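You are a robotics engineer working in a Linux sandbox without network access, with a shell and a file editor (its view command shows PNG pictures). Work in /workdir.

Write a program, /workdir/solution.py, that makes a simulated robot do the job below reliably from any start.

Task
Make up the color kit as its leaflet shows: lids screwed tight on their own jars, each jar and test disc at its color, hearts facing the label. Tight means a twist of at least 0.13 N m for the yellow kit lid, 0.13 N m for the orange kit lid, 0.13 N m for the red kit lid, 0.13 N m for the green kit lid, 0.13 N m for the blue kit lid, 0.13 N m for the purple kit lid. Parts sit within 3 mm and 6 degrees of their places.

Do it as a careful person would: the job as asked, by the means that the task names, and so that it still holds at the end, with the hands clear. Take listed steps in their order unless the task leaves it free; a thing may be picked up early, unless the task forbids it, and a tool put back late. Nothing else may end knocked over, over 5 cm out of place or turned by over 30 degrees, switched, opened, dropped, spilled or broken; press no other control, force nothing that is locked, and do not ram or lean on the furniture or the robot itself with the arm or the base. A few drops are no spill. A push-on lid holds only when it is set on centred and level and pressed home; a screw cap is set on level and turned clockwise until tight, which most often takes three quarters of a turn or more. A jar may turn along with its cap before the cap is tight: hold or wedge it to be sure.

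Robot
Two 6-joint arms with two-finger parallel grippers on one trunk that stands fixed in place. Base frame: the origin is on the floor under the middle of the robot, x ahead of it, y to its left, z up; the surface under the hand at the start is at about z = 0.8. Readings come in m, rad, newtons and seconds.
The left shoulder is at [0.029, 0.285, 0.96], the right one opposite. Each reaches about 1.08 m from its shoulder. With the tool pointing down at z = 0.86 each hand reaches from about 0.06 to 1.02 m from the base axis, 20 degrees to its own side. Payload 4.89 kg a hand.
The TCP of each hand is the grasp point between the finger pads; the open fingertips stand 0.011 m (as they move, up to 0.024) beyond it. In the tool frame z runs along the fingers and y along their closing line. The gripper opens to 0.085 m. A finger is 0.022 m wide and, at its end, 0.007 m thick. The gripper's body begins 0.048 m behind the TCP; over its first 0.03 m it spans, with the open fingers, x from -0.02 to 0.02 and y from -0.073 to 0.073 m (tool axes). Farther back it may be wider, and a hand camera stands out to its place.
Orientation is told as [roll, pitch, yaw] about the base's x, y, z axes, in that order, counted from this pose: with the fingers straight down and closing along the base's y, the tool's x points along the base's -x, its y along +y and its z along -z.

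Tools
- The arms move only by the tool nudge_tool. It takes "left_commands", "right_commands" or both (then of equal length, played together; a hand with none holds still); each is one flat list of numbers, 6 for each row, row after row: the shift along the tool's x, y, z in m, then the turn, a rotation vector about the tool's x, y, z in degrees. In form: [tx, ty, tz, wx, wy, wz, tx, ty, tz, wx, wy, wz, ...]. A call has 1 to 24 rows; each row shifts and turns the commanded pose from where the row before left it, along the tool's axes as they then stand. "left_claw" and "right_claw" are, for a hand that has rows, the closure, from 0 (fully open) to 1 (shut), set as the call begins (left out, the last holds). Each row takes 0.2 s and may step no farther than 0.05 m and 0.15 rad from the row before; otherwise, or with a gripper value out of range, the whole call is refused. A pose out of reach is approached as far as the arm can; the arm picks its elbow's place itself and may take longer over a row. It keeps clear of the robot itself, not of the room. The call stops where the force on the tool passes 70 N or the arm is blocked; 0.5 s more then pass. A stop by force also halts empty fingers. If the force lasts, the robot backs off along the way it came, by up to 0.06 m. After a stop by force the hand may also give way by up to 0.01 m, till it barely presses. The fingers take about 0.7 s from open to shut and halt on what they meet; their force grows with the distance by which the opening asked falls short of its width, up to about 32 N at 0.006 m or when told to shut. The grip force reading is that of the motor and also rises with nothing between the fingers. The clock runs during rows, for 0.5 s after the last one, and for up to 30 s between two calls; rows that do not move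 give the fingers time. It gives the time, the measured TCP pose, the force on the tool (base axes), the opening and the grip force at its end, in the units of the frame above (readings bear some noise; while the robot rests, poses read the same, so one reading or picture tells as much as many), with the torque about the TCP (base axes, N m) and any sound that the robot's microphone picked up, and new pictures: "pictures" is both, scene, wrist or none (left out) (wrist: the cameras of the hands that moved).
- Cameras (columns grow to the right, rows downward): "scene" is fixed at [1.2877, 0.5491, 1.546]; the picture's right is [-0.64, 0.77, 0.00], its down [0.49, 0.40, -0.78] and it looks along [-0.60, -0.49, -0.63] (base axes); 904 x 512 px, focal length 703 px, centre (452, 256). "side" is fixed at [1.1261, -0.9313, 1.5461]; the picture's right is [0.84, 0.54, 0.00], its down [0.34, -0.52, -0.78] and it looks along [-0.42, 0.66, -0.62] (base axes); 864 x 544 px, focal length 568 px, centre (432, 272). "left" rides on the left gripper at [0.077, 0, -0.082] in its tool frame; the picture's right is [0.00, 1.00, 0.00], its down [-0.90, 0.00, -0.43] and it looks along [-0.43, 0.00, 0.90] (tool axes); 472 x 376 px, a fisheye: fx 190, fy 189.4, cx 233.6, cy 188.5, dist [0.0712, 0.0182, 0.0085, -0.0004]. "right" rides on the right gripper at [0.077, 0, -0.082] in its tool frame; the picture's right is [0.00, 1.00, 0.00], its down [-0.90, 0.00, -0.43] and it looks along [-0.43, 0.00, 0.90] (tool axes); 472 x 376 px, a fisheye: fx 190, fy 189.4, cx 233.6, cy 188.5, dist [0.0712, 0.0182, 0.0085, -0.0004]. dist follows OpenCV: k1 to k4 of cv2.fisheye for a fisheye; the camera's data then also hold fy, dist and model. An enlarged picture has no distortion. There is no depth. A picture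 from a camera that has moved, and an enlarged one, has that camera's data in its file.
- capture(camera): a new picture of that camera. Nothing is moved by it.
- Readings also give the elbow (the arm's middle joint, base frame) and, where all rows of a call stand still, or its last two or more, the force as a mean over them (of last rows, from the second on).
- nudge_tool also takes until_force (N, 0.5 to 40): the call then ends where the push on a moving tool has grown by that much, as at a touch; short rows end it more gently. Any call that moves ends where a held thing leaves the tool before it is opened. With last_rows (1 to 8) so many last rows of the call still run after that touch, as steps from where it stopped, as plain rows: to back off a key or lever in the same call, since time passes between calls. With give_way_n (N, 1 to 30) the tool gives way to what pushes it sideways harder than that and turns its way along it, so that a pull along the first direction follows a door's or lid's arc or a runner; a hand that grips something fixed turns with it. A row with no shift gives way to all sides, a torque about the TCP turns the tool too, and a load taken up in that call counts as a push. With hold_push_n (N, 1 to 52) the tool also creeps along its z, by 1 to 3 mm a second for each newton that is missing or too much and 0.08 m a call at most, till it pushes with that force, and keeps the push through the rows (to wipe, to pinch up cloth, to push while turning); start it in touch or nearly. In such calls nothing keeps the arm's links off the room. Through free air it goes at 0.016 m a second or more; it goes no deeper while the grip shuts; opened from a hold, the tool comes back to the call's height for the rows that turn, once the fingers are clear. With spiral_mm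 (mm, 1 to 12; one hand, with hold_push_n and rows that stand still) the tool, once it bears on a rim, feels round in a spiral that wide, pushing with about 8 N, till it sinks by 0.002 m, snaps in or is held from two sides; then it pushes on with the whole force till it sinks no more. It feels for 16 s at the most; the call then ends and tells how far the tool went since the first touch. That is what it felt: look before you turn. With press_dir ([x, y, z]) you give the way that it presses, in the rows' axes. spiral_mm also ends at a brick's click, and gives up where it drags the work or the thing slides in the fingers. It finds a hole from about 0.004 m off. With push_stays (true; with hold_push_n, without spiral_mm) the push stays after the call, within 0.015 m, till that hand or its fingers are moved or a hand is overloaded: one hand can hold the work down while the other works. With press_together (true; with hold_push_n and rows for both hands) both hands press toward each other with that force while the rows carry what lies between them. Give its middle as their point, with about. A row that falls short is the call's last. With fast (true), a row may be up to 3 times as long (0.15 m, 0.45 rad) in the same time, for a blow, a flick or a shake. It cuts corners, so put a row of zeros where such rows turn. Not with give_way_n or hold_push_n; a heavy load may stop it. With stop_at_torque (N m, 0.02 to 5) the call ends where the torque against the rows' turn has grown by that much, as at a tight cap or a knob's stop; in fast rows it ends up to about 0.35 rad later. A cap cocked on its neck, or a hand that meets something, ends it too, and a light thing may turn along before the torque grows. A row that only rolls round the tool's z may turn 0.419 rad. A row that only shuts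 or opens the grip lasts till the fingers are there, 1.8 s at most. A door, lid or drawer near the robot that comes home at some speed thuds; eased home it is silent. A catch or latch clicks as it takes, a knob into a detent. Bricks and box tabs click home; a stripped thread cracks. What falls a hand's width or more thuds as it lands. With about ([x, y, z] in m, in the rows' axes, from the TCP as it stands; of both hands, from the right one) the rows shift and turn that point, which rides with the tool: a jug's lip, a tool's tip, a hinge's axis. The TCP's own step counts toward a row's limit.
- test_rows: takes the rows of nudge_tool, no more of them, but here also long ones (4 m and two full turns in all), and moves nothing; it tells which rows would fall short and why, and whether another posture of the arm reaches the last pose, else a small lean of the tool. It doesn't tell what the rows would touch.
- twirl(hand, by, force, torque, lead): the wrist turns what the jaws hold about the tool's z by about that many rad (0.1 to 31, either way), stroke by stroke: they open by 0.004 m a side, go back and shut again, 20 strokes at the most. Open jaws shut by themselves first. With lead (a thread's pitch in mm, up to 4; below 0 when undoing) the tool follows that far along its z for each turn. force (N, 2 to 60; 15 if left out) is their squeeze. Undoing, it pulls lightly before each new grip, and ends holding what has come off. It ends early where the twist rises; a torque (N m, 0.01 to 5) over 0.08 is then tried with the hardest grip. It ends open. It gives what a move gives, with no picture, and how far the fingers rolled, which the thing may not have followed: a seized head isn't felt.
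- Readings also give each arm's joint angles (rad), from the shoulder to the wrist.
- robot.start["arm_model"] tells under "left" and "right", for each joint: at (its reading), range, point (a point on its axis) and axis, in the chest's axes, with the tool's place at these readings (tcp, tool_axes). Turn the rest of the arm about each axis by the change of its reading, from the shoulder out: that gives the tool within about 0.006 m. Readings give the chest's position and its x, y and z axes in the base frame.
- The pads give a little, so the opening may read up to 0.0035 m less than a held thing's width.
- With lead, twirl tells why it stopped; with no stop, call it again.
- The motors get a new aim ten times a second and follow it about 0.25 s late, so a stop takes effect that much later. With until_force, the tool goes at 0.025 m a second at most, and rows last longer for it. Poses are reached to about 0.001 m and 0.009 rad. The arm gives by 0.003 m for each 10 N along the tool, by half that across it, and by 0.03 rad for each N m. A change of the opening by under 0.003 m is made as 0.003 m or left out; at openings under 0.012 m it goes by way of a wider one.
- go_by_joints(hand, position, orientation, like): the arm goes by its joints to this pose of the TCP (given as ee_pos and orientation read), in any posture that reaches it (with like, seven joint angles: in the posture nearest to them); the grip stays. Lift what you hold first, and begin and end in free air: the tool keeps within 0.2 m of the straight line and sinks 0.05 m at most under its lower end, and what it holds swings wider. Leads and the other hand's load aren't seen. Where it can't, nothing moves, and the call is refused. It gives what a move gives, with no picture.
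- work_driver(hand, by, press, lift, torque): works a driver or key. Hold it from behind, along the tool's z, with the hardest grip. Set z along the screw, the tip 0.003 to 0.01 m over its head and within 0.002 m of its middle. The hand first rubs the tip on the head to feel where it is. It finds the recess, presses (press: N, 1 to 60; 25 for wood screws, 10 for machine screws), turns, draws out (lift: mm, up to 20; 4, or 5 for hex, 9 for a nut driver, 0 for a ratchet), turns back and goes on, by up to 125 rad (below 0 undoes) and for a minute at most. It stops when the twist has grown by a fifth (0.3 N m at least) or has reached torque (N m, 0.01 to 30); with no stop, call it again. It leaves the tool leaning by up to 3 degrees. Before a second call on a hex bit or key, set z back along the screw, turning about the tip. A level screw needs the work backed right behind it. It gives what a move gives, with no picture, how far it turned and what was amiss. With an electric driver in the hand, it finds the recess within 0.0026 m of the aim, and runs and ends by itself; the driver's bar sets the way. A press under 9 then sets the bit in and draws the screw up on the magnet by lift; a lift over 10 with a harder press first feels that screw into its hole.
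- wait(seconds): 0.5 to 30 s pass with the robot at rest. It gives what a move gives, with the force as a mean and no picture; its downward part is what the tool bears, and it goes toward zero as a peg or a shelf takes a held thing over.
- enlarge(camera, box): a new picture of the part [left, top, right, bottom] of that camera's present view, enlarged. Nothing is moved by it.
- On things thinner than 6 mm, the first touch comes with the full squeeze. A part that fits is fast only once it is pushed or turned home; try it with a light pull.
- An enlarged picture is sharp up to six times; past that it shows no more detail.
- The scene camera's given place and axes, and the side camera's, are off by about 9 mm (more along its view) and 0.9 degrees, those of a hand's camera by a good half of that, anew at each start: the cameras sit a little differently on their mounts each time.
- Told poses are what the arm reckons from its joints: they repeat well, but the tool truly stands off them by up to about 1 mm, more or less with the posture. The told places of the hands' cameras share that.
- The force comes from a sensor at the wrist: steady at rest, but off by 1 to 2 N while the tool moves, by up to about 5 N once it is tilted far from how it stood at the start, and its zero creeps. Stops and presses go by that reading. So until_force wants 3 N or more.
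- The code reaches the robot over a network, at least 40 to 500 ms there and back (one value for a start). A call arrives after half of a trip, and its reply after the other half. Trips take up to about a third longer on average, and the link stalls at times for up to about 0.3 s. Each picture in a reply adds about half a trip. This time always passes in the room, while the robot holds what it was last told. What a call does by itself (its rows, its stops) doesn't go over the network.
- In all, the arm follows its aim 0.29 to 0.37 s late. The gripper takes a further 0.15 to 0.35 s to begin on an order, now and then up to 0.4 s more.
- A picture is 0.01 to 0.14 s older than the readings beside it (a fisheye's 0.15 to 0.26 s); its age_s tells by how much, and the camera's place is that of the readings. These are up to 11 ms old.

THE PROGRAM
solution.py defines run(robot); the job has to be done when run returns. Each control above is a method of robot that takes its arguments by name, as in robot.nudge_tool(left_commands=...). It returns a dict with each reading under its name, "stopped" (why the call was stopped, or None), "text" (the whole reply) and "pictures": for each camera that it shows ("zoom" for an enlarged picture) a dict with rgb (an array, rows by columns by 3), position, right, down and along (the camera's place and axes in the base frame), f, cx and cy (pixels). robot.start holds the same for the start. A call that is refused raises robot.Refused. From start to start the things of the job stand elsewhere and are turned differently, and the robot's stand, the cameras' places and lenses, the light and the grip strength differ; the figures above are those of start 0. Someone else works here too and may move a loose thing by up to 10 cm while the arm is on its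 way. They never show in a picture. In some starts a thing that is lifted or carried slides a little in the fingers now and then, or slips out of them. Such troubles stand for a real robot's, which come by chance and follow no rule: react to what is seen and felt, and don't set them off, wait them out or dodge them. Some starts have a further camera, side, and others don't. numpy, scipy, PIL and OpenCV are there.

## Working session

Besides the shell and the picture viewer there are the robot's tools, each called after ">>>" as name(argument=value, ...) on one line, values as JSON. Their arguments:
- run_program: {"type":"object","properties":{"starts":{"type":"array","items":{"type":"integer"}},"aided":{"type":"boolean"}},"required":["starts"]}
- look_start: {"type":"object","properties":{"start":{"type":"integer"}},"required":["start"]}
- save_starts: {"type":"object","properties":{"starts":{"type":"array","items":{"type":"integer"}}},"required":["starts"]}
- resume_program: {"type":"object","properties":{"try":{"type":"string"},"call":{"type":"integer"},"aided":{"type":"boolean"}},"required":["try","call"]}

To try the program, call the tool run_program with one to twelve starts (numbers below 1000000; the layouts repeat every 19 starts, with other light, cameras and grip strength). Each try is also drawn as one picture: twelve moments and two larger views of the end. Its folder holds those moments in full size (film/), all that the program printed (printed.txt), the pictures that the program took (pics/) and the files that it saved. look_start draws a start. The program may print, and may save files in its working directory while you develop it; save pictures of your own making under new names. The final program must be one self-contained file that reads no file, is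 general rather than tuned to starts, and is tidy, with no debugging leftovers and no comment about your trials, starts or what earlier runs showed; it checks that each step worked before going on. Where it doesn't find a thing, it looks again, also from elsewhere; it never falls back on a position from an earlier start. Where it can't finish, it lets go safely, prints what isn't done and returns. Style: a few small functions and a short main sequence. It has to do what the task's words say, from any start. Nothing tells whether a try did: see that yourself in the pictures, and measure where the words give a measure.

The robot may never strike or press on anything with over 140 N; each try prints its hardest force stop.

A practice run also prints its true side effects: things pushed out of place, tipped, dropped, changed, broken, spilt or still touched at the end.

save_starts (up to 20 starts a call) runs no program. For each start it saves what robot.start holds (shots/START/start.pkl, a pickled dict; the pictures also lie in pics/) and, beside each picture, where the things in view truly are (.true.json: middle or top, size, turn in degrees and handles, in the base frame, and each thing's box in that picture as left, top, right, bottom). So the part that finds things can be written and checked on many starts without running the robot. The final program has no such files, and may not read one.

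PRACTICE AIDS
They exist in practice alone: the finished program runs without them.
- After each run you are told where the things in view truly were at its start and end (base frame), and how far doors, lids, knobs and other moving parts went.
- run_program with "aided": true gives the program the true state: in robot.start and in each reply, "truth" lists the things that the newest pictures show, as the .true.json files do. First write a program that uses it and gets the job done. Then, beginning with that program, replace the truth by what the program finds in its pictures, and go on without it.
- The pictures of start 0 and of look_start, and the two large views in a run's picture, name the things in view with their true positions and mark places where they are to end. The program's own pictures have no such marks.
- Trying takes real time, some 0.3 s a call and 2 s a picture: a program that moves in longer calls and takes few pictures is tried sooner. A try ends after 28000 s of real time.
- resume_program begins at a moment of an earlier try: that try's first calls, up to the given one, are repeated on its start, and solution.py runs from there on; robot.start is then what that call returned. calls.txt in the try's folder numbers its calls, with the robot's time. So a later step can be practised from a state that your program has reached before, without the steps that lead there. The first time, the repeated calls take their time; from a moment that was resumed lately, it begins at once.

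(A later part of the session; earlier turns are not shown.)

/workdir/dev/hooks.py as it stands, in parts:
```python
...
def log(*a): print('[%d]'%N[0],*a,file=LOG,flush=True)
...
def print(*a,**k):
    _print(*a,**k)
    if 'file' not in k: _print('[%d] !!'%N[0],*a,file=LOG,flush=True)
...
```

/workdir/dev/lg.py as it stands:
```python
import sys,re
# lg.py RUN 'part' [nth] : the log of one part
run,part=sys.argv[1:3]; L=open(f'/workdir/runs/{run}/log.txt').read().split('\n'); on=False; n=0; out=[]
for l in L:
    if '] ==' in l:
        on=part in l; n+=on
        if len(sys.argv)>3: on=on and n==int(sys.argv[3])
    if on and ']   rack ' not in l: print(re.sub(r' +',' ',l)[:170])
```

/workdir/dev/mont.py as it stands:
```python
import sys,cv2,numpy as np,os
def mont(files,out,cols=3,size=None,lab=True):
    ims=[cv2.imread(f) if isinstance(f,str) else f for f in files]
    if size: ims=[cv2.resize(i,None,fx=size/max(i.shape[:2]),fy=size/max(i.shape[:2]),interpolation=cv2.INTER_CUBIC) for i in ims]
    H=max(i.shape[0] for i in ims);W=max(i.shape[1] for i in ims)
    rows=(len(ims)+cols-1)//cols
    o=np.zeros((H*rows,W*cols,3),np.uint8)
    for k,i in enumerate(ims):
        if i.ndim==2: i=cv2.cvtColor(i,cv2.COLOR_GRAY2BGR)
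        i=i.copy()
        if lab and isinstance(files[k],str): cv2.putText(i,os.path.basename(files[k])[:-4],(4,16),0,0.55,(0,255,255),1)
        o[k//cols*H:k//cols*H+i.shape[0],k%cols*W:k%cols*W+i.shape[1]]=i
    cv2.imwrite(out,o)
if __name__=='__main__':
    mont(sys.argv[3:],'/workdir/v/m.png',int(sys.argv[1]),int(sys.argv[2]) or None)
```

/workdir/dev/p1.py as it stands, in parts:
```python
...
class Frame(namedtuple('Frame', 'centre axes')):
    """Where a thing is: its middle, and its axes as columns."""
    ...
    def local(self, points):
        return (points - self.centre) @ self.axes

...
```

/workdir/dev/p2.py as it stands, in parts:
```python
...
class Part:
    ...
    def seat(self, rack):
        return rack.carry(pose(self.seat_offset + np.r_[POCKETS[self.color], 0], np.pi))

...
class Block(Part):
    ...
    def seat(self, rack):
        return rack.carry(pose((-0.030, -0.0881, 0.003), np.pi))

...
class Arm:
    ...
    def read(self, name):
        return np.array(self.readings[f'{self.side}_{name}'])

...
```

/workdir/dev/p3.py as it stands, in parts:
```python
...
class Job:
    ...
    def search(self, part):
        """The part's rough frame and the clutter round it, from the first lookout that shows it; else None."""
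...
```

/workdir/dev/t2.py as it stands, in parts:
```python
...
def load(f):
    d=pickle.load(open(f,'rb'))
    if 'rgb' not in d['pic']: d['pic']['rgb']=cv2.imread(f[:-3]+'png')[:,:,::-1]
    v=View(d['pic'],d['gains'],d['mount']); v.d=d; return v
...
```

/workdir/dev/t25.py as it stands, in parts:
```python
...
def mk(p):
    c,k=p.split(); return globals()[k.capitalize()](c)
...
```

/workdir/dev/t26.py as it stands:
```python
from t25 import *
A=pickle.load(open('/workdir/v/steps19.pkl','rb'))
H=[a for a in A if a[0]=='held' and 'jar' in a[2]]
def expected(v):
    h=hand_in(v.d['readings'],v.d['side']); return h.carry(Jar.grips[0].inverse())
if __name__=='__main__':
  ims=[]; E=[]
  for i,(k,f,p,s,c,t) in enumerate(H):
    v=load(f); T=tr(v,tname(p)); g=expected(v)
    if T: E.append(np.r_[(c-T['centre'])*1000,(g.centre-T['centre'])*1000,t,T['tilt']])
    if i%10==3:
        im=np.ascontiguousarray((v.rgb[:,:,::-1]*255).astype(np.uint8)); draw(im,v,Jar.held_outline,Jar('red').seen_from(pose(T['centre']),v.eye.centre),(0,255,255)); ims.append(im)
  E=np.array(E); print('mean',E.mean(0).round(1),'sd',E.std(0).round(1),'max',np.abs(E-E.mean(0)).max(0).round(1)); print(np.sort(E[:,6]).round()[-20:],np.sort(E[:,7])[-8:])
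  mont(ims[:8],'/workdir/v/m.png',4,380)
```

View /workdir/runs/020_start29/film.png

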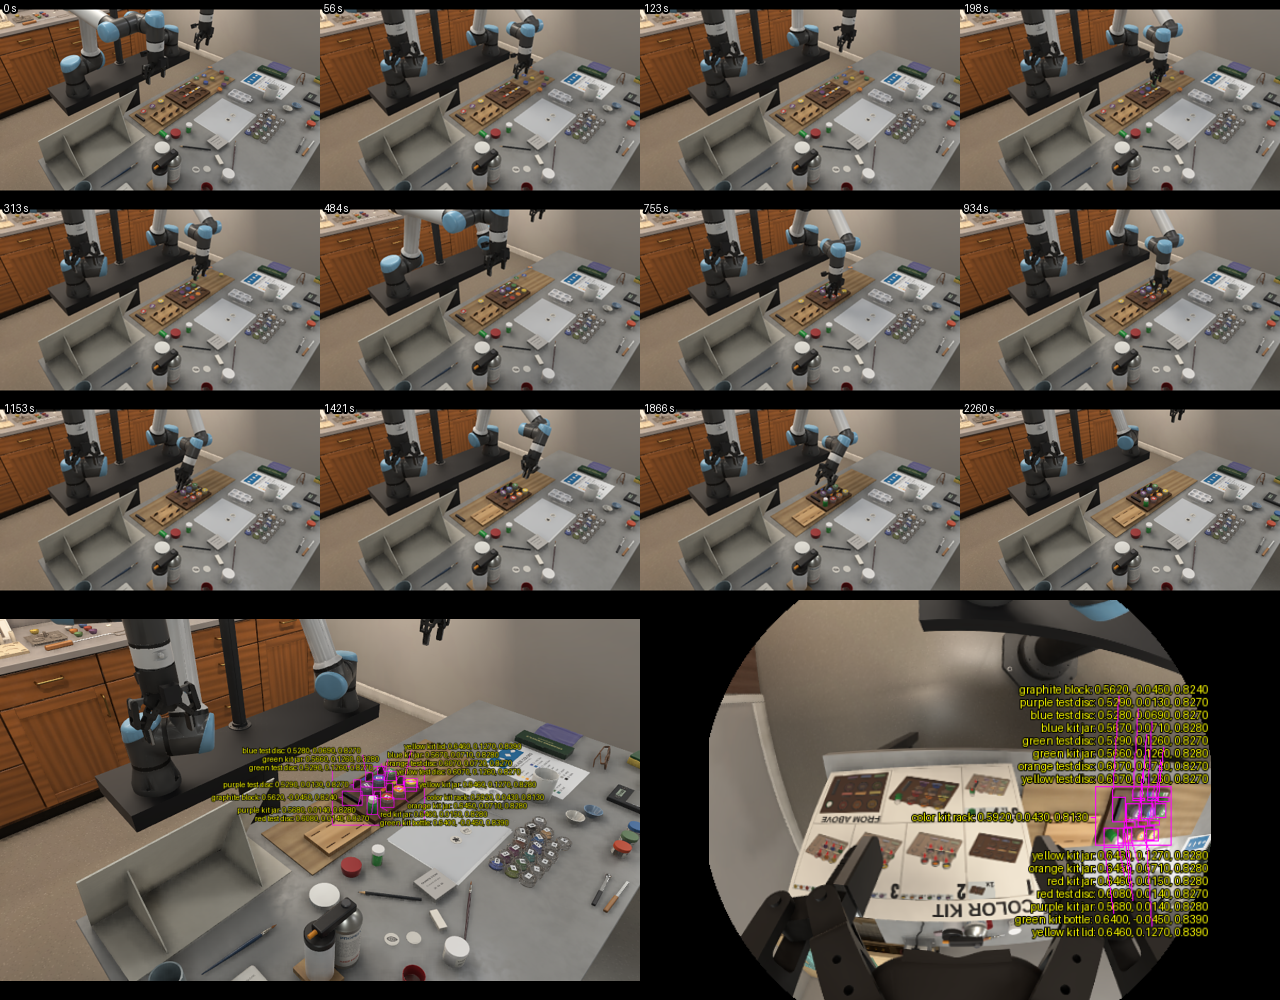

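```bash
cd /workdir/dev; cat > t35.py <<'EOF'
from t26 import *
RUNS=[r.split('/')[-1] for r in sorted(glob.glob(R+'020_*'))]
def discs(run):
    L=open(R+run+'/log.txt').read().split('\n'); part=None; ev=collections.defaultdict(list); sp=''
    for i,l in enumerate(L):
        m=re.match(r'\[(\d+)\] == (\w+ \w+)',l)
        if m: part=m[2]
        if part and 'disc' in part:
            if '[8, 3]' in l: ev[part].append('spiral')
            elif re.search(r'\] +[lr] \[8\]',l): ev[part].append('push')
            elif 'insert' in l: ev[part].append('ins'+l.split()[-1][0])
        m=re.match(r'\[(\d+)\]   sight ([-\d.]+) \[(.*?)\] y(\S+) t\S+ roll (\S+) lean (\S+)',l)
        if m:
            n=re.search(r'seated (\w+ \w+)',L[i+1])
            if n:
                d=pickle.load(open(R+run+'/p%04d.pkl'%int(m[1]),'rb')); s=mk(n[1]).seat(Frame(*d['rack'])).local(np.array(eval(m[3]))/1000)*1000
                ev[n[1]].append((int(m[1]),float(m[2]),s[0],s[1],float(m[5]),float(m[6])))
    return ev
if __name__=='__main__':
  for run in RUNS:
    ev=discs(run); print(run)
    for p,E in ev.items():
        out=[]; last=None
        for e in E:
            if isinstance(e,str): out.append(e); last=None
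            elif last is None or abs(e[3]-last[3])>0.6 or abs(e[4]-last[4])>3: out.append('(%d s%.1f y%.1f r%.0f l%.0f)'%(e[0],e[1],e[3],e[4],e[5])); last=e
        print('  ',p[:6],*out[:8])
EOF
python3 t35.py
```

```text
020_start19
   purple insT (525 s0.4 y-1.4 r-0 l-9) (839 s1.1 y-1.5 r10 l-5)
   blue d insT (547 s2.3 y-1.7 r2 l-0)
   green  insT (570 s1.7 y-1.6 r4 l-0) (849 s1.4 y-0.9 r6 l-0)
   red di insT (597 s1.6 y0.6 r-6 l-0) (854 s1.7 y1.3 r-6 l0)
   orange insT (624 s2.6 y-0.5 r0 l-0) (764 s3.1 y-0.7 r-4 l1) (859 s3.1 y-0.8 r4 l1)
   yellow insT (646 s3.4 y1.0 r2 l1) (769 s3.5 y0.7 r-8 l1) (784 s3.4 y0.7 r2 l1) (789 s3.4 y0.7 r-8 l1) (810 s3.4 y0.9 r2 l1)
020_start20
   purple insT (557 s1.4 y-1.4 r0 l-7) (873 s1.6 y-1.7 r12 l-6) (879 s0.3 y-1.1 r-0 l0) (978 s1.5 y-1.5 r12 l-6)
   blue d insT (579 s1.9 y-1.5 r4 l-1)
   green  insT (602 s2.2 y1.5 r-2 l-0)
   red di insT (630 s1.7 y1.3 r-10 l-7) (636 s1.6 y0.7 r-12 l-6) push insT (657 s2.9 y-0.4 r-6 l-0) (848 s2.8 y-0.6 r-0 l-0)
   orange push insT (684 s2.1 y-1.1 r4 l-4) (853 s2.1 y-0.3 r2 l-6) (998 s2.0 y-1.0 r2 l-5)
   yellow push insT (713 s3.1 y-1.0 r2 l0)
020_start25
   purple insT (534 s1.4 y-1.0 r-2 l-0) (856 s1.8 y2.1 r0 l0) (1035 s1.7 y2.2 r-10 l0)
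   blue d push insT (558 s2.5 y-0.6 r2 l-0) (861 s2.5 y2.4 r-10 l0) (896 s2.6 y1.7 r-10 l-0)
   green  (578 s0.1 y-5.2 r-0 l-0) push insT (603 s1.9 y2.0 r-30 l-0) (916 s1.8 y2.1 r-34 l-3) push insT (937 s2.2 y2.3 r-6 l-0)
   red di push insT (642 s2.3 y1.9 r-14 l0) (648 s2.2 y1.2 r-16 l0) (658 s2.3 y1.9 r-16 l0) (942 s1.7 y1.6 r-10 l-0) push insT
   orange insT (690 s2.4 y1.7 r-10 l-0) insT (712 s2.4 y2.3 r-10 l0) (718 s2.4 y1.5 r-10 l-0) insT (734 s2.4 y-1.2 r6 l-0) (968 s2.1 y-1.0 r10 l-7)
   yellow insT (756 s2.7 y-1.1 r2 l-5) (1050 s3.2 y-1.2 r-2 l1)
020_start29
   purple push spiral insT (536 s1.7 y1.5 r-10 l0) (888 s1.1 y1.9 r-0 l-4) (1040 s1.2 y1.2 r-12 l-4)
   blue d push insT (580 s2.2 y-1.1 r-0 l-1) (848 s2.4 y1.2 r-10 l-5)
   green  insT (604 s1.4 y1.3 r-0 l-0) (853 s1.3 y1.2 r-8 l-4) push spiral insT (946 s1.4 y-1.0 r10 l-4) push
   red di insT (632 s1.1 y1.7 r0 l-1)
   orange insT (655 s2.5 y-1.5 r2 l-0)
   yellow push insT (678 s3.1 y1.3 r-10 l0)
020_start32
   purple (573 s0.0 y0.0 r-0 l0) push insT (600 s1.5 y0.8 r14 l0) (606 s1.5 y-0.5 r10 l-0) (960 s0.3 y-0.1 r-0 l-0)
   blue d push spiral insT (635 s2.0 y0.8 r-10 l-5) (651 s2.0 y1.6 r-10 l-5) insT (1006 s2.0 y-1.0 r8 l0)
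   green  (681 s0.0 y0.0 r-0 l1) push spiral insT (706 s1.6 y-0.6 r10 l-5) (1012 s1.4 y-0.2 r0 l-9) (1108 s1.0 y0.4 r10 l-6)
   red di push spiral insT (746 s1.9 y-1.1 r0 l-0) (935 s1.5 y0.6 r-12 l-8) push insT (1053 s2.1 y1.3 r-2 l-0)
   orange push insT (774 s1.9 y-0.7 r2 l-5) (940 s2.0 y-1.8 r4 l-6)
   yellow push spiral insT (798 s2.3 y0.8 r-12 l-6) push insT (825 s2.4 y0.1 r0 l-0) (945 s2.5 y-1.7 r10 l-0)
020_start33
   purple push insT (518 s1.8 y-1.4 r0 l0)
   blue d insT (540 s2.3 y1.3 r-10 l0) (546 s2.8 y1.4 r-18 l-5)
   green  insT (584 s1.9 y-1.5 r6 l-3) (854 s2.2 y1.4 r0 l0) (1146 s2.2 y1.4 r-6 l2)
   red di push insT (614 s2.7 y-0.5 r-4 l2)
   orange (647 s0.0 y-4.7 r-0 l-0) (687 s0.1 y-6.6 r0 l0) (909 s0.1 y-4.4 r-0 l-0)
   yellow push insT (728 s3.0 y-1.4 r-0 l-6) (864 s2.3 y-0.2 r-6 l0)
020_start37
   purple insT (541 s1.6 y1.2 r-0 l0) (985 s1.6 y0.8 r-8 l7) (1015 s1.5 y1.4 r-8 l7) (1028 s1.6 y1.0 r0 l0) (1033 s1.5 y1.7 r0 l0)
   blue d (566 s0.1 y3.9 r0 l-0) insT (596 s2.5 y-0.6 r-12 l0) push insT (619 s2.3 y-1.3 r6 l-0)
   green  insT (649 s0.6 y1.1 r-0 l-0)
   red di (673 s0.0 y2.3 r0 l0) (698 s-0.0 y-0.7 r0 l3) (1068 s0.0 y0.7 r-0 l-0) (1093 s0.0 y3.1 r0 l3) (1111 s0.0 y1.8 r0 l-0)
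   orange (746 s0.0 y2.9 r-0 l5) push insT (823 s2.5 y1.5 r0 l0)
   yellow (846 s0.0 y0.0 r0 l2)
020_start41
   purple insT (531 s2.0 y-1.5 r6 l0) (888 s2.0 y-1.4 r10 l0) (938 s2.0 y-2.0 r8 l0)
   blue d push insT (554 s2.8 y1.1 r-6 l-0) (958 s3.0 y1.0 r-10 l0)
   green  push insT (578 s2.4 y0.9 r0 l1)
   red di (602 s0.0 y2.7 r-0 l-2) insT (631 s2.0 y-0.2 r-14 l-0) insT (657 s2.0 y-1.6 r4 l-0) (903 s2.7 y-1.8 r10 l1) insT (1008 s2.0 y1.0 r-6 l0)
   orange insT (682 s2.7 y-1.5 r4 l-0) (1047 s3.3 y-1.0 r-2 l1)
   yellow push insT (705 s3.1 y1.0 r-10 l-0) insT (737 s3.1 y0.8 r-2 l-0) (913 s3.2 y-0.1 r2 l-0)
020_start45
   purple insT (606 s2.0 y-1.3 r-0 l-0) (867 s2.1 y1.4 r-12 l0) push insT (923 s1.9 y-1.1 r-0 l-0) (1118 s0.5 y0.0 r-0 l0)
   blue d insT (631 s2.5 y1.0 r-6 l0) (872 s2.8 y1.3 r-0 l-0) (1123 s2.2 y1.3 r-12 l-6)
   green  insT (653 s2.1 y-1.1 r-8 l-0) (659 s2.1 y-0.5 r-6 l-0) (664 s2.1 y-1.3 r-8 l-0) (928 s2.1 y-0.2 r-10 l0) insT (950 s2.0 y-1.0 r6 l0) (1128 s1.5 y-1.6 r0 l-5)
   red di insT (707 s1.9 y1.1 r-10 l-5) (713 s2.5 y1.2 r-0 l-7) (877 s2.5 y1.1 r-10 l-4) push insT (983 s2.5 y-1.5 r8 l-0)
   orange insT (747 s1.4 y-1.0 r0 l0) (882 s1.2 y1.6 r-12 l0) insT (1033 s2.1 y-1.0 r2 l-0) (1133 s2.4 y-0.8 r8 l-0)
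   yellow push insT (772 s1.9 y-0.3 r-6 l0) (887 s2.0 y1.2 r-10 l0) push spiral insT (1063 s2.4 y0.6 r16 l-6)
020_start48
   purple insT (518 s0.4 y0.5 r-0 l-8) (1119 s1.1 y1.3 r-2 l-6)
   blue d insT (540 s2.4 y-1.4 r2 l0)
   green  (563 s1.1 y1.3 r-2 l-4)
   red di push insT (596 s1.6 y1.6 r-8 l0) push insT (623 s2.6 y0.2 r-0 l-3)
   orange insT (650 s2.4 y1.4 r-8 l0) (666 s2.5 y0.7 r-8 l0) (911 s2.4 y1.6 r-8 l0) push insT (948 s2.3 y1.5 r-4 l0)
   yellow insT (693 s2.6 y1.2 r0 l-0)
020_start50
   purple push spiral insT (552 s1.7 y1.2 r-6 l-0) (812 s0.5 y1.8 r-0 l-10)
   blue d push insT (575 s2.3 y1.7 r-12 l0) push spiral insT (937 s2.3 y-1.0 r2 l0)
   green  insT (618 s0.3 y2.6 r-0 l-3) (817 s0.4 y1.7 r-0 l-10) (972 s1.4 y1.5 r-8 l-7)
   red di push spiral insT (648 s0.5 y1.5 r-0 l-10) (822 s1.9 y0.8 r-0 l-9)
   orange push spiral insT (677 s0.6 y1.2 r-0 l-11) (982 s0.6 y0.6 r-0 l-12)
   yellow (696 s0.0 y-0.6 r-0 l-0) push insT (719 s3.2 y1.5 r2 l1) (987 s3.2 y-0.9 r12 l1)
020_start53
   purple push insT (547 s1.1 y-1.5 r8 l-0) insT (573 s1.5 y1.5 r-2 l-0) (1163 s0.3 y0.7 r0 l-0)
   blue d insT (601 s2.2 y1.0 r-12 l0) insT (623 s2.2 y1.2 r-2 l0)
   green  push insT (654 s1.4 y-1.2 r2 l0)
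   red di push insT (689 s1.9 y-0.5 r-6 l-0) (941 s1.9 y0.1 r-8 l-0) push insT (962 s2.3 y0.8 r-10 l-0) push
   orange push insT (719 s2.3 y0.8 r-8 l-0) push insT (1039 s2.5 y1.2 r0 l0)
   yellow insT (774 s2.6 y1.1 r-6 l-0)
```

```bash
cd /workdir; python3 dev/lg.py 020_start50 'purple lid' 1 | head -30; echo; grep -n -B12 -A6 'passed its' runs/020_start32/log.txt | grep -v ']   rack ' | cut -c1-170; grep -c . runs/020_start32/calls.txt; grep -n 'limit' runs/020_start32/calls.txt | cut -c1-300 | head
```

```text
[198] == purple lid clock 282.3 real 737
[209] sight 1.7 [564.6, -138.5, 811.2] y133.3 t2.9 
[212] sight 1.6 [562.1, -138.5, 813.2] y-177.4 t10.1 
[214] l [4] [558.6, -138.6, 832.4] y-29.7 t10.1 F [-1.0, -0.7, 0.1] Tz 0.02 w 0.0532 
[215] l [] [559.9, -139.7, 843.1] y-30.0 t10.5 F [-0.8, 0.7, 19.0] Tz -0.02 w 0.0196 
[216] l [] [557.3, -141.2, 853.2] y-30.2 t10.6 F [-7.8, 0.4, 8.8] Tz 0.02 w 0.0096 row 2 (): the force on the tool passed i 
[216] !! purple lid: the left arm was stopped: stopped in row 2 (left hand): the force on the tool passed its limit at 70 N (the readings are from after the stop); the co
[217] l [] [557.2, -141.0, 853.0] y-30.2 t10.5 F [-0.5, -0.3, -0.1] Tz 0.01 w 0.0536 
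[222] sight 0.0 [648.8, 73.6, 836.8] y-179.6 t7.7 
[222] seated purple lid False None
[226] sight 0.0 [662.0, 80.5, 814.5] y-125.6 t2.1 
[231] sight 0.0 [655.7, 79.1, 813.7] y-81.3 t2.1 
[237] sight 0.0 [658.7, 66.6, 812.8] y106.9 t0.7 
[240] sight 0.0 [656.1, 62.0, 812.3] y87.9 t1.8 
[240] !! purple lid: not found
[241] l [] [751.4, 350.6, 1049.9] y-0.1 t0.2 F [-0.2, -0.3, -0.2] Tz 0.0 w 0.0532 
[246] sight -0.0 [644.3, 73.0, 842.0] y-179.2 t7.7 
[246] seated purple lid False None
[250] sight 0.0 [662.3, 81.1, 813.3] y-125.8 t2.3 
[255] sight 0.0 [655.3, 79.5, 813.1] y-80.9 t1.8 
[261] sight 0.0 [658.9, 66.1, 812.5] y107.6 t2.6 
[264] sight 0.0 [655.8, 61.5, 811.9] y87.5 t1.7 
[264] !! purple lid: not found
[265] l [] [751.8, 350.4, 1050.0] y0.1 t0.3 F [-0.6, -0.4, 0.1] Tz 0.0 w 0.0532 

1136
```

```bash
cd /workdir; r=runs/020_start50; ls $r | grep -E '^p0(19|2[0-4]).*png' | tr '\n' ' '; python3 dev/mont.py 3 500 $r/p0204.png $r/p0208.png $r/p0209.png $r/p0212.png $r/p0225.png $r/p0230.png 2>&1 | tail -1; grep -E 'F \[[^]]*[0-9][0-9]\.[0-9]\]' runs/020_start32/log.txt | grep -v '\[25\|\[40' | cut -c1-200 | head; head -5 runs/020_start32/calls.txt | cut -c1-200
```

```text
p0190.png p0191.png p0196.png p0198.png p0202.png p0205.png p0208.png p0209.png p0212.png p0220.png p0222.png p0225.png p0226.png p0230.png p0231.png p0236.png p0237.png p0239.png p0240.png p0244.png p0246.png p0249.png AttributeError: 'NoneType' object has no attribute 'shape'
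1 1.5 s nudge_tool
2 4.6 s nudge_tool
3 4.7 s capture
4 7.2 s nudge_tool
5 8.7 s nudge_tool
```

```bash
cd /workdir; r=runs/020_start50; python3 dev/mont.py 3 500 $r/p0208.png $r/p0209.png $r/p0212.png $r/p0220.png $r/p0236.png $r/p0239.png; grep -n '!!' runs/020_start32/log.txt | head -4; python3 dev/lg.py 020_start32 'purple lid' 1 | head -50
```

```text
12:[52] !! purple jar: not in the fingers
115:[223] !! purple lid: not in the fingers
134:[253] !! purple lid: not in the fingers
330:[567] !! purple disc: not in the fingers
[204] == purple lid clock 306.4 real 869
[215] sight 1.7 [476.3, -281.8, 813.8] y150.9 t6.1 
[218] sight 1.6 [474.5, -282.6, 814.4] y-173.9 t13.7 
[220] l [4] [470.3, -282.2, 832.2] y-15.3 t13.7 F [-0.8, -0.2, 0.9] Tz 0.01 w 0.0533 
[221] l [] [469.9, -282.0, 837.2] y-15.3 t13.8 F [-2.7, 3.5, 9.7] Tz 0.02 w 0.0 row 1 (): the force on the tool passed i 
[222] l [] [469.9, -282.3, 852.4] y-15.3 t13.7 F [-0.4, -0.4, -0.2] Tz 0.0 w 0.0 row 2 (): the held thing left the tool; 
[223] !! purple lid: not in the fingers
[224] l [] [470.0, -282.0, 857.4] y-15.3 t13.7 F [-0.3, 0.7, -0.1] Tz -0.03 w 0.0529 
[229] sight 0.0 [510.0, -59.9, 837.6] y-179.1 t5.9 
[229] seated purple lid False None
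[233] sight 1.7 [472.5, -295.6, 811.3] y142.6 t6.3 
[234] sight 0.0 [523.9, -49.4, 813.1] y-123.8 t2.1 
[237] sight 1.7 [471.2, -296.0, 811.3] y-175.8 t11.5 
[239] l [4] [466.9, -295.5, 831.2] y-0.2 t11.7 F [-0.6, -0.3, 0.5] Tz 0.01 w 0.0529 
[240] l [] [466.9, -295.8, 831.5] y0.1 t11.7 F [-0.1, 0.3, 0.4] Tz -0.01 w 0.0382 
[241] grasp left [467.4, -296.0, 830.1] y-0.0 t11.5 reach 0.81
[244] rack_stands True
[245] sight 1.2 [518.6, -58.3, 889.4] y175.7 t1.4 
[246] l [4] [517.7, -58.0, 870.6] y-7.5 t1.2 F [-0.3, -0.1, 1.1] Tz 0.0 w 0.0382 row 17 (): F by as much as was asked; th 
[247] l [8] [518.1, -58.5, 870.3] y-7.5 t1.3 F [-1.0, 0.9, 6.7] Tz -0.01 w 0.0382 
[248] l [8, 3] [516.8, -63.0, 883.3] y-7.4 t0.7 F [-0.1, 2.1, 9.5] Tz 0.0 w 0.0 ['the left tool went since the first touch: [-0.0013, -0.0045, 0.0132]']
[248] insert False
[249] l [] [516.8, -62.8, 908.4] y-6.9 t0.6 F [-0.9, -0.2, -0.6] Tz -0.01 w 0.0 row 2 (): the held thing left the tool; 
[252] l [] [517.7, -58.7, 912.2] y-8.2 t0.1 F [-0.3, 0.2, -0.2] Tz -0.02 w 0.0472 
[253] !! purple lid: not in the fingers
[254] l [] [517.8, -58.9, 919.6] y-8.2 t0.1 F [-0.6, -0.3, -0.2] Tz -0.02 w 0.0533 
[258] sight 1.6 [516.4, -60.4, 843.1] y-178.2 t0.4 
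[258] seated purple lid True [1.5 0.3 0.7]
[262] sight 1.6 [516.3, -60.3, 843.1] y-177.6 t0.4 
[262] seated purple lid True [1.7 0.3 0.7]
[264] l [4] [515.9, -60.6, 870.3] y124.3 t0.2 F [-0.2, -0.1, 2.0] Tz 0.0 w 0.0238 row 10 (): F by as much as was asked; th 
[265] l [25] [516.4, -61.2, 869.5] y124.3 t0.3 F [-3.3, 1.8, 25.7] Tz 0.0 w 0.0245 
[266] l [25, 0.2] [517.0, -61.8, 867.5] y160.4 t0.3 F [-2.3, 0.5, 24.4] Tz 0.02 w 0.0223 
[267] l [] [515.7, -59.8, 904.8] y160.4 t0.2 F [-0.5, -0.1, -0.6] Tz -0.01 w 0.0241 row 2 (): the held thing left the tool; 
[267] stroke False
[270] sight 1.6 [516.5, -61.3, 841.5] y-178.6 t0.3 
[272] l [4] [516.6, -61.7, 868.4] y124.9 t0.3 F [-0.3, 0.3, 1.4] Tz -0.01 w 0.0245 row 11 (): F by as much as was asked; th 
[273] l [40] [517.1, -63.1, 866.5] y124.8 t0.3 F [-7.8, 3.4, 36.9] Tz 0.01 w 0.0259 
[274] l [40, 0.2] [520.1, -60.4, 867.2] y-81.2 t1.7 F [-0.1, 1.5, 3.2] Tz -0.04 w 0.0216 row 14 (): the torque grew by the amount 
[275] stroke True
[277] sight 1.6 [516.3, -61.7, 839.8] y-178.8 t0.9 
[279] l [4] [515.8, -62.2, 867.0] y124.9 t0.1 F [-0.6, -0.5, 1.2] Tz -0.01 w 0.0238 row 9 (): F by as much as was asked; the 
[280] l [40] [516.6, -62.9, 866.1] y124.9 t0.6 F [-5.8, 3.4, 40.6] Tz -0.02 w 0.0238 
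[281] l [40, 0.2] [517.4, -62.7, 867.2] y123.0 t0.4 F [-0.5, -0.4, 5.2] Tz -0.04 w 0.0212 row 2 (): the torque grew by the amount 
[282] stroke True
[286] sight 1.6 [518.0, -61.4, 840.0] y-179.1 t0.8 
[286] seated purple lid True [ 1.3 0.4 -2.4]
```

View /workdir/v/m.png

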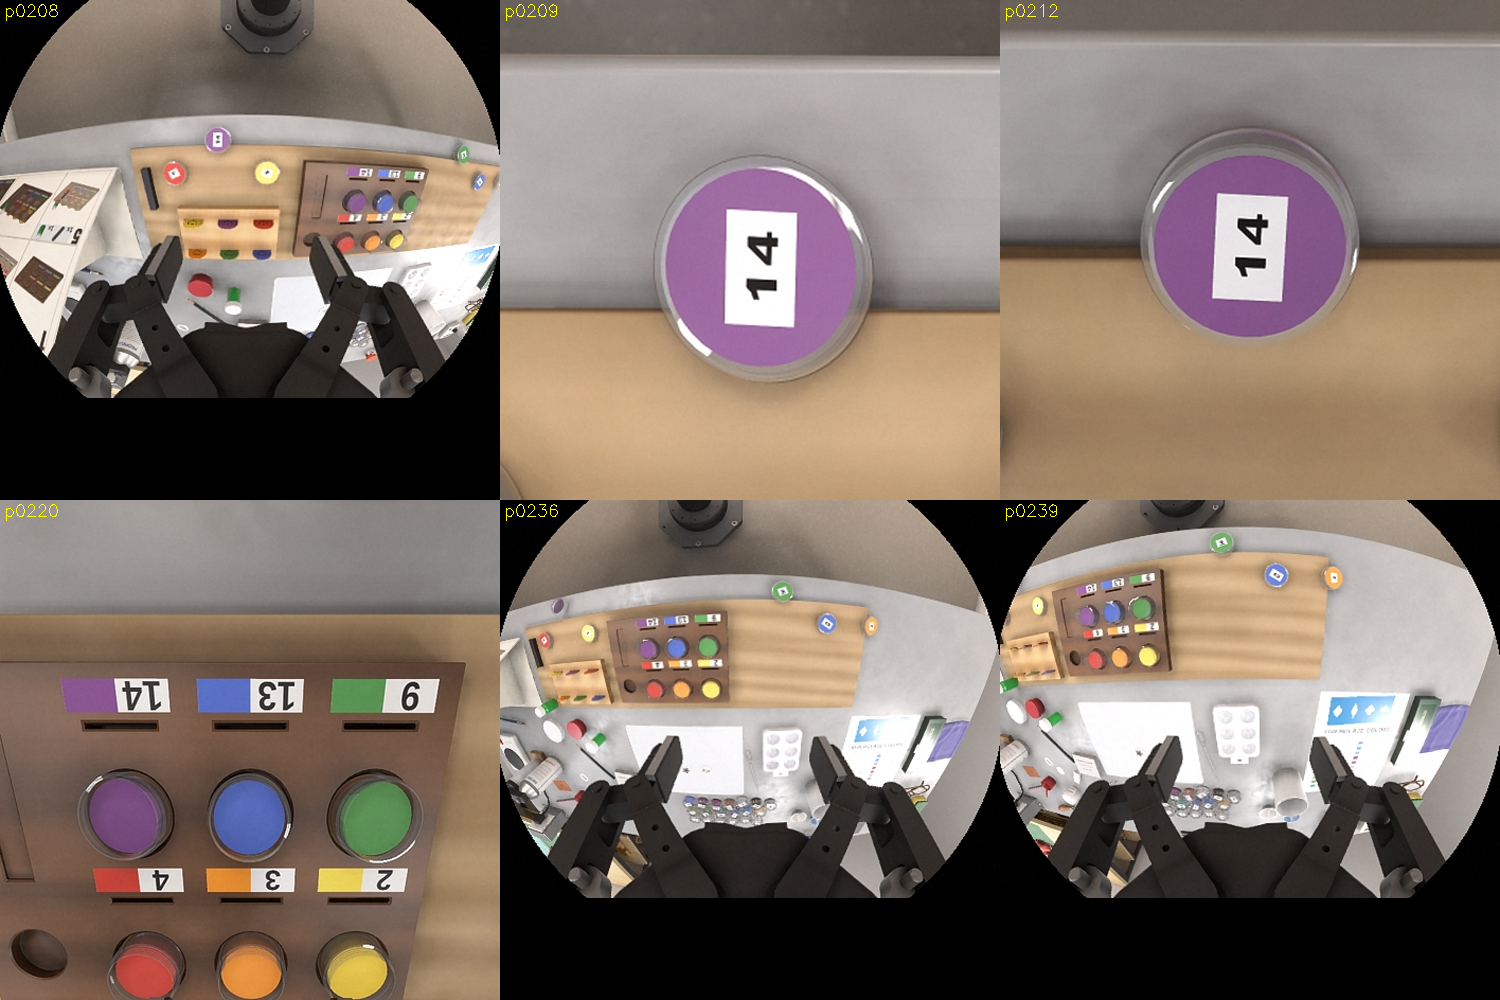

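```bash
cd /workdir; python3 - <<'EOF'
import glob,re
for r in sorted(glob.glob('runs/020_*')):
    L=[l for l in open(r+'/log.txt').read().split('\n') if ']   rack ' not in l]
    for i,l in enumerate(L):
        if '!!' in l and 'not in the fingers' in l:
            j=max(k for k in range(i) if 'sight' in L[k] and not any('grasp' in x for x in L[k-3:k] if 0))
            j=max(k for k in range(i) if re.search(r'\[4\]',L[k]) and re.search(r'\] +[lr] \[\] ',L[k+1]) and 'sight' in L[k-1])
            s=re.search(r'sight (\S+ \[.*?\] y\S+ t\S+)',L[j-1])[1]
            seq=[]
            for x in L[j:i]:
                m=re.match(r'\[(\d+)\] +[lr] (\[.*?\]) \[.*?, .*?, (.*?)\] .* w (\S+) ?(.*)',x)
                if m: seq.append('%s:z%s w%.1f%s'%(m[1],m[3][:5],float(m[4])*1000,' LEFT' if 'left the tool' in m[5] else ' T' if 'F by' in m[5] else ''))
                elif 'grasp' in x: seq.append('held')
            nxt=[re.search(r'sight (\S+ \[.*?\])',x)[1] for x in L[i:i+14] if 'sight' in x and float(x.split()[2])>1][:1]
            print(r[-2:],l.split('!! ')[1].split(':')[0],s,'|',*seq[:7],'| next',*nxt)
EOF
```

```text
20 blue jar 2.3 [597.5, 164.0, 820.8] y-179.5 t0.5 | 72:z842.5 w52.4 73:z842.5 w0.0 | next 2.8 [654.8, 134.1, 824.0]
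25 green disc 3.2 [606.1, -281.6, 826.1] y176.2 t5.7 | 569:z850.3 w14.1 570:z850.3 w1.5 571:z870.7 w0.0 LEFT | next 2.9 [607.1, -279.7, 826.0]
32 purple jar 1.1 [683.3, 206.7, 816.4] y-179.0 t3.1 | 45:z837.3 w52.6 46:z837.5 w38.5 held 49:z897.4 w7.2 LEFT 51:z898.8 w46.1 | next 2.1 [576.2, 51.4, 835.0]
32 purple lid 1.6 [474.5, -282.6, 814.4] y-173.9 t13.7 | 220:z832.2 w53.3 221:z837.2 w0.0 222:z852.4 w0.0 LEFT | next 1.7 [472.5, -295.6, 811.3]
32 purple lid 1.7 [471.2, -296.0, 811.3] y-175.8 t11.5 | 239:z831.2 w52.9 240:z831.5 w38.2 held 246:z870.6 w38.2 T 247:z870.3 w38.2 248:z883.3 w0.0 249:z908.4 w0.0 LEFT | next 1.6 [516.4, -60.4, 843.1]
32 purple disc 3.4 [610.1, -266.0, 826.1] y177.7 t7.2 | 564:z850.4 w13.7 565:z850.4 w1.4 566:z870.5 w0.0 LEFT | next 3.1 [608.8, -264.1, 826.0]
33 orange disc 0.9 [560.7, -24.1, 852.5] y122.2 t17.4 | 679:z876.9 w13.7 680:z877.0 w0.0 | next 1.1 [560.3, -22.3, 856.9]
33 orange disc 1.0 [560.8, -24.7, 852.4] y121.3 t17.4 | 698:z876.2 w13.7 699:z876.4 w0.0 | next 2.6 [543.0, -279.5, 826.0]
33 orange disc 1.0 [561.9, -25.0, 852.4] y121.4 t16.2 | 941:z876.5 w14.4 942:z876.6 w0.0 | next 1.1 [561.3, -22.7, 856.9]
33 orange disc 1.0 [561.9, -24.7, 852.4] y121.2 t17.2 | 960:z875.8 w13.9 961:z875.9 w0.0 | next 1.1 [561.2, -22.8, 856.9]
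33 orange disc 1.0 [561.8, -24.8, 852.5] y121.6 t17.9 | 980:z875.9 w13.9 981:z876.0 w0.0 | next
37 blue disc 3.3 [702.5, -224.5, 826.0] y177.9 t5.9 | 557:z850.1 w13.7 558:z849.9 w1.5 559:z870.6 w0.0 LEFT | next 2.6 [699.8, -222.6, 826.0]
37 red disc 1.0 [734.9, -71.5, 849.1] y-109.1 t26.1 | 690:z873.6 w14.4 691:z873.5 w0.0 | next 1.1 [731.6, -58.5, 856.9]
37 red disc 1.0 [734.9, -71.5, 849.1] y-109.1 t26.1 | 690:z873.6 w14.4 691:z873.5 w0.0 693:z893.4 w14.1 719:z930.7 w13.7 720:z930.4 w13.7 721:z930.8 w0.0 722:z940.5 w0.0 | next
37 orange disc 1.0 [736.7, -18.8, 852.5] y-103.9 t18.9 | 779:z876.7 w13.7 780:z876.6 w0.0 | next 2.3 [693.0, -328.2, 834.0]
37 purple disc 1.6 [621.8, -64.5, 827.0] y178.7 t10.5 | 1019:z851.9 w13.1 1020:z851.9 w1.5 1021:z872.0 w0.0 LEFT | next 1.6 [622.0, -64.2, 826.9]
37 red disc 0.9 [734.5, -74.0, 852.5] y-105.0 t21.9 | 1085:z876.9 w14.1 1086:z876.9 w0.0 | next 1.1 [735.3, -73.2, 856.9]
37 red disc 0.9 [734.2, -74.0, 852.5] y-106.9 t22.0 | 1103:z875.9 w13.7 1104:z875.9 w0.0 | next 1.1 [736.8, -68.3, 849.1]
37 red disc 1.0 [735.0, -72.5, 849.0] y-109.4 t25.5 | 1125:z872.8 w13.7 1126:z872.8 w0.0 | next
41 red jar 2.2 [632.9, -62.5, 876.8] y178.1 t0.3 | 122:z880.5 w19.2 LEFT 123:z880.5 w46.4 | next 3.0 [633.5, -62.7, 829.3]
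41 green bottle 3.0 [608.7, 40.9, 827.0] y177.9 t10.0 | 725:z853.5 w13.5 726:z852.3 w1.6 held 731:z850.1 w1.6 T 732:z850.1 w10.8 757:z856.6 w42.4 758:z857.4 w42.4 | next 1.7 [638.5, -396.6, 842.6]
41 green bottle 3.0 [608.7, 40.9, 827.0] y177.9 t10.0 | 725:z853.5 w13.5 726:z852.3 w1.6 held 731:z850.1 w1.6 T 732:z850.1 w10.8 757:z856.6 w42.4 758:z857.4 w42.4 | next 1.6 [638.5, -404.2, 840.7]
45 yellow disc 2.6 [706.1, -91.0, 823.0] y83.7 t7.6 | 1073:z900.8 w14.4 1074:z900.8 w0.0 1075:z910.7 w0.0 | next 1.9 [706.6, -86.3, 826.9]
45 yellow disc 2.6 [706.1, -91.0, 823.0] y83.7 t7.6 | 1073:z900.8 w14.4 1074:z900.8 w0.0 1075:z910.7 w0.0 1076:z910.4 w14.1 1077:z912.5 w14.1 1078:z915.5 w14.1 1085:z905.8 w13.5 | next 1.5 [597.6, -34.6, 840.4]
48 green disc 3.1 [648.6, -169.6, 826.0] y178.3 t6.1 | 550:z850.6 w13.7 551:z850.7 w1.5 held 556:z865.9 w0.0 LEFT 557:z865.9 w10.7 | next 1.1 [515.7, 135.3, 826.9]
50 green jar 2.1 [782.2, 425.3, 827.4] y174.3 t1.0 | 94:z849.3 w52.4 95:z849.8 w32.8 | next 2.6 [802.7, 450.2, 814.0]
50 yellow disc 2.7 [703.2, -173.3, 825.9] y175.6 t8.0 | 687:z849.4 w14.4 688:z849.4 w1.6 689:z869.9 w0.0 LEFT | next 2.1 [704.1, -173.1, 826.0]
53 blue jar 1.3 [602.7, -20.8, 877.1] y178.2 t0.6 | 76:z876.8 w0.0 LEFT 77:z876.5 w46.0 | next 2.5 [600.9, -20.6, 829.9]
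53 green bottle 2.3 [644.4, -334.3, 826.0] y176.6 t8.4 | 762:z849.4 w13.7 763:z849.5 w1.6 held 768:z850.0 w1.6 T 769:z850.0 w10.8 790:z915.5 w42.4 817:z856.8 w42.4 | next
```

```bash
cd /workdir; for s in 20 33 41 53 48 29; do echo "#### $s"; python3 dev/lg.py 020_start$s 'bottle' 1 | grep -v seated | cut -c1-125 | sed 's/ Tz [-0-9.]*//' | head -$([ $s = 29 ] && echo 36 || echo 20); done
```

```text
#### 20
[713] == green bottle clock 1132.7 real 2965
[720] sight 0.7 [685.3, -374.9, 826.0] y141.9 t10.3 
[721] sight 1.0 [792.5, -270.9, 847.4] y172.9 t2.2 
[728] sight 0.0 [792.5, -264.6, 846.7] y86.5 t28.9 
[728] !! green bottle: gone from where it was seen
[729] l [] [791.9, -178.6, 915.0] y89.7 t55.1 F [-3.5, -0.3, -1.6] w 0.0424 
[734] sight 0.0 [689.5, -116.5, 837.7] y89.6 t4.7 
[741] sight 0.8 [676.1, -367.0, 844.8] y142.6 t1.8 
[742] sight 1.0 [793.6, -271.3, 846.7] y171.9 t2.9 
[749] sight 0.0 [793.5, -267.9, 846.9] y85.2 t34.4 
[749] !! green bottle: gone from where it was seen
[750] l [] [793.2, -177.5, 913.4] y89.9 t54.8 F [-3.5, -0.4, -1.5] w 0.0424 
[755] sight 0.0 [689.6, -112.6, 839.1] y89.2 t22.4 
[762] sight 0.9 [689.2, -377.9, 825.3] y141.1 t2.3 
[763] sight 1.0 [792.9, -270.8, 847.2] y172.6 t2.8 
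[770] sight 0.0 [791.3, -265.7, 846.4] y86.4 t29.2 
[770] !! green bottle: gone from where it was seen
[771] l [] [792.4, -176.9, 915.6] y89.7 t55.1 F [-3.2, -0.7, -2.0] w 0.0424 
#### 33
[728] == green bottle clock 1257.2 real 3287
[733] sight 0.0 [610.5, -357.3, 835.4] y140.1 t0.9 
[738] sight 1.5 [611.5, -357.9, 834.7] y113.6 t0.3 
[739] sight 0.0 [717.6, -223.3, 831.6] y170.0 t25.7 
[746] sight 1.6 [611.7, -359.0, 835.8] y88.8 t0.5 
[748] l [4] [611.9, -341.2, 849.9] y90.2 t54.4 F [0.2, 0.6, 3.0] w 0.0424 
[749] l [4] [611.4, -344.7, 847.9] y90.2 t54.4 F [0.0, -0.2, 2.5] w 0.0424 
[750] l [] [611.4, -344.7, 847.8] y90.2 t54.4 F [0.0, -0.2, 2.6] w 0.0276 
[751] grasp left [611.8, -344.4, 848.3] y90.2 t54.7 reach 0.78
[754] rack_stands False
[759] l [4] [463.3, -29.9, 852.3] y2.4 t55.1 F [0.7, 1.5, 0.8] w 0.0276 row 18 (): F by as much as was asked; th 
[759] insert True
[760] l [] [463.3, -29.9, 852.2] y2.4 t55.1 F [0.9, 1.5, 0.1] w 0.0372 
[765] sight 1.8 [448.8, -31.8, 840.7] y87.9 t3.8 
#### 41
[737] == green bottle clock 1427.4 real 3643
[742] sight 0.0 [640.0, -386.1, 834.0] y143.2 t0.6 
[747] sight 1.7 [638.6, -386.5, 839.6] y108.7 t6.1 
[748] sight 0.4 [767.0, -273.7, 830.5] y173.7 t1.1 
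[755] sight 1.7 [639.4, -389.5, 835.5] y85.7 t4.8 
[757] l [4] [639.0, -357.7, 856.6] y89.7 t59.7 F [0.1, 0.9, -1.5] w 0.0424 ['the left forearm leant on something, up 
[758] l [4] [641.6, -373.4, 857.4] y89.4 t60.3 F [0.2, 1.0, -2.0] w 0.0424 ['the left forearm leant on something, up 
[759] l [] [641.1, -374.4, 856.7] y89.1 t60.1 F [0.7, 0.3, 3.0] w 0.0235 ['the left forearm leant on something, up to
[760] l [] [639.4, -374.9, 866.2] y89.3 t59.4 F [-0.2, -0.4, -3.0] w 0.0235 ['the left forearm leant on something, up
[760] !! green bottle: not in the fingers
[761] l [] [639.5, -374.9, 866.2] y89.3 t59.4 F [-0.1, -0.1, -2.5] w 0.0424 
[766] sight 0.0 [635.8, -144.0, 839.0] y91.3 t0.3 
[772] sight 1.7 [638.5, -396.6, 842.6] y107.7 t4.8 
[773] sight 0.1 [568.5, 46.2, 834.2] y-84.1 t0.1 
[774] sight 0.0 [766.0, -274.7, 832.0] y177.8 t23.5 
[781] sight 1.5 [639.7, -401.4, 835.5] y88.0 t4.8 
[783] l [4] [638.9, -368.1, 857.2] y89.6 t59.8 F [0.1, -0.1, -1.5] w 0.0424 
[784] l [4] [641.2, -384.5, 857.3] y89.4 t60.2 F [0.0, 0.2, -1.5] w 0.0424 ['the left forearm leant on something, up 
[785] l [] [640.3, -385.8, 858.6] y89.0 t60.7 F [0.1, 0.5, -1.4] w 0.0232 ['the left forearm leant on something, up t
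[786] l [] [639.5, -385.8, 867.2] y89.3 t60.1 F [0.1, 0.5, -2.2] w 0.0232 ['the left forearm leant on something, up t
#### 53
[774] == green bottle clock 1486.9 real 3702
[781] sight 0.7 [672.9, -400.2, 829.3] y141.4 t6.1 
[782] sight 1.1 [792.8, -272.2, 847.5] y177.0 t3.3 
[789] sight 0.0 [785.1, -268.3, 846.6] y85.1 t24.3 
[789] !! green bottle: gone from where it was seen
[790] l [] [793.3, -178.8, 915.5] y90.2 t54.9 F [-1.4, 2.3, -2.0] w 0.0424 
[794] sight 0.0 [686.0, -145.8, 839.1] y90.8 t0.2 
[801] sight 0.8 [657.7, -387.8, 849.1] y142.6 t2.1 
[802] sight 0.0 [573.3, 6.5, 828.7] y-106.0 t27.1 
[806] sight 1.8 [667.4, -394.2, 843.8] y101.8 t5.4 
[807] sight 0.1 [616.3, 31.7, 846.8] y-84.8 t0.9 
[808] sight 0.4 [820.3, -274.4, 827.1] y179.0 t1.0 
[815] sight 1.8 [669.3, -397.6, 835.9] y89.6 t5.2 
[817] l [4] [669.0, -363.5, 856.8] y89.7 t60.2 F [-1.5, 2.0, -1.8] w 0.0424 
[818] l [4] [670.8, -379.0, 856.6] y89.6 t60.5 F [-1.7, 1.4, -1.8] w 0.0424 ['the left forearm leant on something, up 
[819] l [] [671.1, -379.7, 857.4] y89.8 t60.5 F [-0.8, 2.2, 3.0] w 0.0232 ['the left forearm leant on something, up t
[820] l [] [669.4, -380.7, 867.3] y89.7 t60.0 F [-1.5, 1.8, -2.1] w 0.0232 ['the left forearm leant on something, up 
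[820] !! green bottle: not in the fingers
[821] l [] [669.4, -380.7, 867.5] y89.7 t60.0 F [-1.2, 1.7, -1.6] w 0.0432 
[826] sight 0.0 [689.2, -156.9, 839.0] y91.1 t0.2 
#### 48
[693] == green bottle clock 1152.1 real 3064
[698] sight 0.0 [696.9, -278.0, 831.3] y154.2 t52.6 
[703] sight 0.7 [716.6, -287.2, 831.4] y134.6 t29.7 
[704] sight 0.5 [767.7, -175.1, 829.8] y174.6 t1.4 
[716] sight 0.0 [707.5, -285.7, 820.4] y175.4 t89.7 
[721] sight 0.9 [709.8, -285.7, 827.6] y160.5 t90.7 
[722] sight 0.0 [557.3, 149.2, 819.2] y-115.4 t70.9 
[728] sight 0.3 [559.8, 131.9, 810.4] y123.3 t90.0 
[731] sight 0.0 [553.7, 129.1, 820.7] y82.1 t85.1 
[731] !! green bottle: not found
[732] l [] [648.4, 301.6, 1050.2] y0.1 t0.4 F [0.9, 0.7, 0.8] w 0.0429 
[737] sight 0.0 [624.6, -37.3, 838.9] y90.2 t0.7 
[742] sight 0.0 [710.9, -273.5, 831.4] y154.6 t17.9 
[747] sight 0.7 [710.0, -280.9, 845.2] y135.0 t32.1 
[748] sight 0.0 [502.2, 117.9, 832.7] y-76.3 t27.3 
[749] sight 0.1 [553.1, 159.6, 827.9] y-85.5 t0.8 
[750] sight 0.5 [767.2, -174.9, 829.5] y174.7 t0.5 
[756] sight 0.7 [559.7, 132.8, 822.4] y128.6 t2.7 
[759] sight 0.3 [551.8, 141.2, 854.2] y82.6 t18.4 
[764] sight 0.0 [714.3, -288.6, 814.7] y173.2 t90.5 
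#### 29
[700] == green bottle clock 1442.5 real 3497
[708] sight 0.5 [717.2, -286.7, 832.9] y131.7 t28.4 
[709] sight 0.4 [769.4, -175.8, 830.0] y175.3 t1.2 
[725] sight 1.0 [718.2, -292.2, 812.4] y161.1 t90.5 
[726] sight 0.0 [566.9, 149.0, 819.5] y162.3 t85.7 
[733] sight 1.8 [718.6, -291.0, 812.2] y171.7 t90.6 
[735] l [4] [700.1, -288.5, 829.1] y-177.2 t34.1 F [0.3, 0.4, 2.3] w 0.0432 
[736] l [] [700.1, -288.5, 829.3] y-177.2 t34.1 F [0.2, 0.2, 2.3] w 0.028 
[737] grasp left [699.7, -288.8, 829.0] y-177.2 t34.2 reach 0.85
[740] rack_stands True
[741] l [4] [588.2, 259.5, 846.8] y-28.4 t34.3 F [-0.1, -3.1, 1.5] w 0.028 
[742] l [4] [587.8, 259.6, 835.2] y-28.4 t34.3 F [-0.2, -3.0, 2.1] w 0.028 row 8 (): F by as much as was asked; the 
[742] insert True
[743] l [] [587.8, 259.7, 835.2] y-28.4 t34.3 F [-0.2, -3.0, 1.6] w 0.0364 
[746] sight 1.3 [570.9, 270.3, 825.1] y-51.1 t90.2 
[748] l [4] [559.5, 276.6, 839.8] y-30.3 t35.1 F [0.1, 0.2, 2.3] w 0.0424 
[749] l [] [559.4, 276.6, 840.0] y-30.3 t35.1 F [0.0, -0.1, 2.6] w 0.0272 
[750] grasp left [560.1, 276.5, 839.7] y-30.3 t35.0 reach 0.39
[754] rack_stands False
[759] l [4] [633.2, -25.2, 865.7] y90.1 t55.0 F [0.4, -1.0, 3.8] w 0.0272 row 24 (): F by as much as was asked; th 
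[760] l [8] [633.4, -25.0, 865.7] y90.2 t55.1 F [0.1, -0.9, 7.9] w 0.0272 
[761] l [8, 3] [632.4, -26.9, 864.6] y88.0 t55.3 F [3.9, -1.2, 8.8] w 0.0272 ['the left tool went since the first to
[761] insert False
[765] rack_stands False
[770] l [4] [634.4, -27.0, 865.2] y89.8 t55.1 F [0.9, -0.9, 3.8] w 0.0272 row 24 (): F by as much as was asked; th 
[771] l [8] [634.4, -26.8, 865.0] y89.6 t55.3 F [0.1, -0.5, 7.3] w 0.0272 
[772] l [8, 3] [633.8, -29.3, 864.2] y87.8 t55.3 F [4.1, 0.5, 8.1] w 0.0272 ['the left tool went since the first tou
[772] insert False
[776] rack_stands False
[781] l [4] [634.7, -26.7, 864.6] y90.0 t55.0 F [0.4, -0.3, 3.2] w 0.0272 row 24 (): F by as much as was asked; th 
[782] l [8] [634.8, -26.4, 864.3] y89.9 t55.4 F [-0.6, 0.1, 8.8] w 0.0272 
[783] l [8, 3] [636.2, -25.5, 854.7] y90.8 t54.1 F [0.4, -1.0, 3.3] w 0.0272 row 2 (): it sank and bears again, or is
[783] insert True
[784] l [] [636.2, -25.5, 854.7] y90.8 t54.1 F [0.1, -0.9, 2.6] w 0.0364 
[789] sight 1.8 [636.7, -45.8, 840.7] y88.9 t0.1 
```

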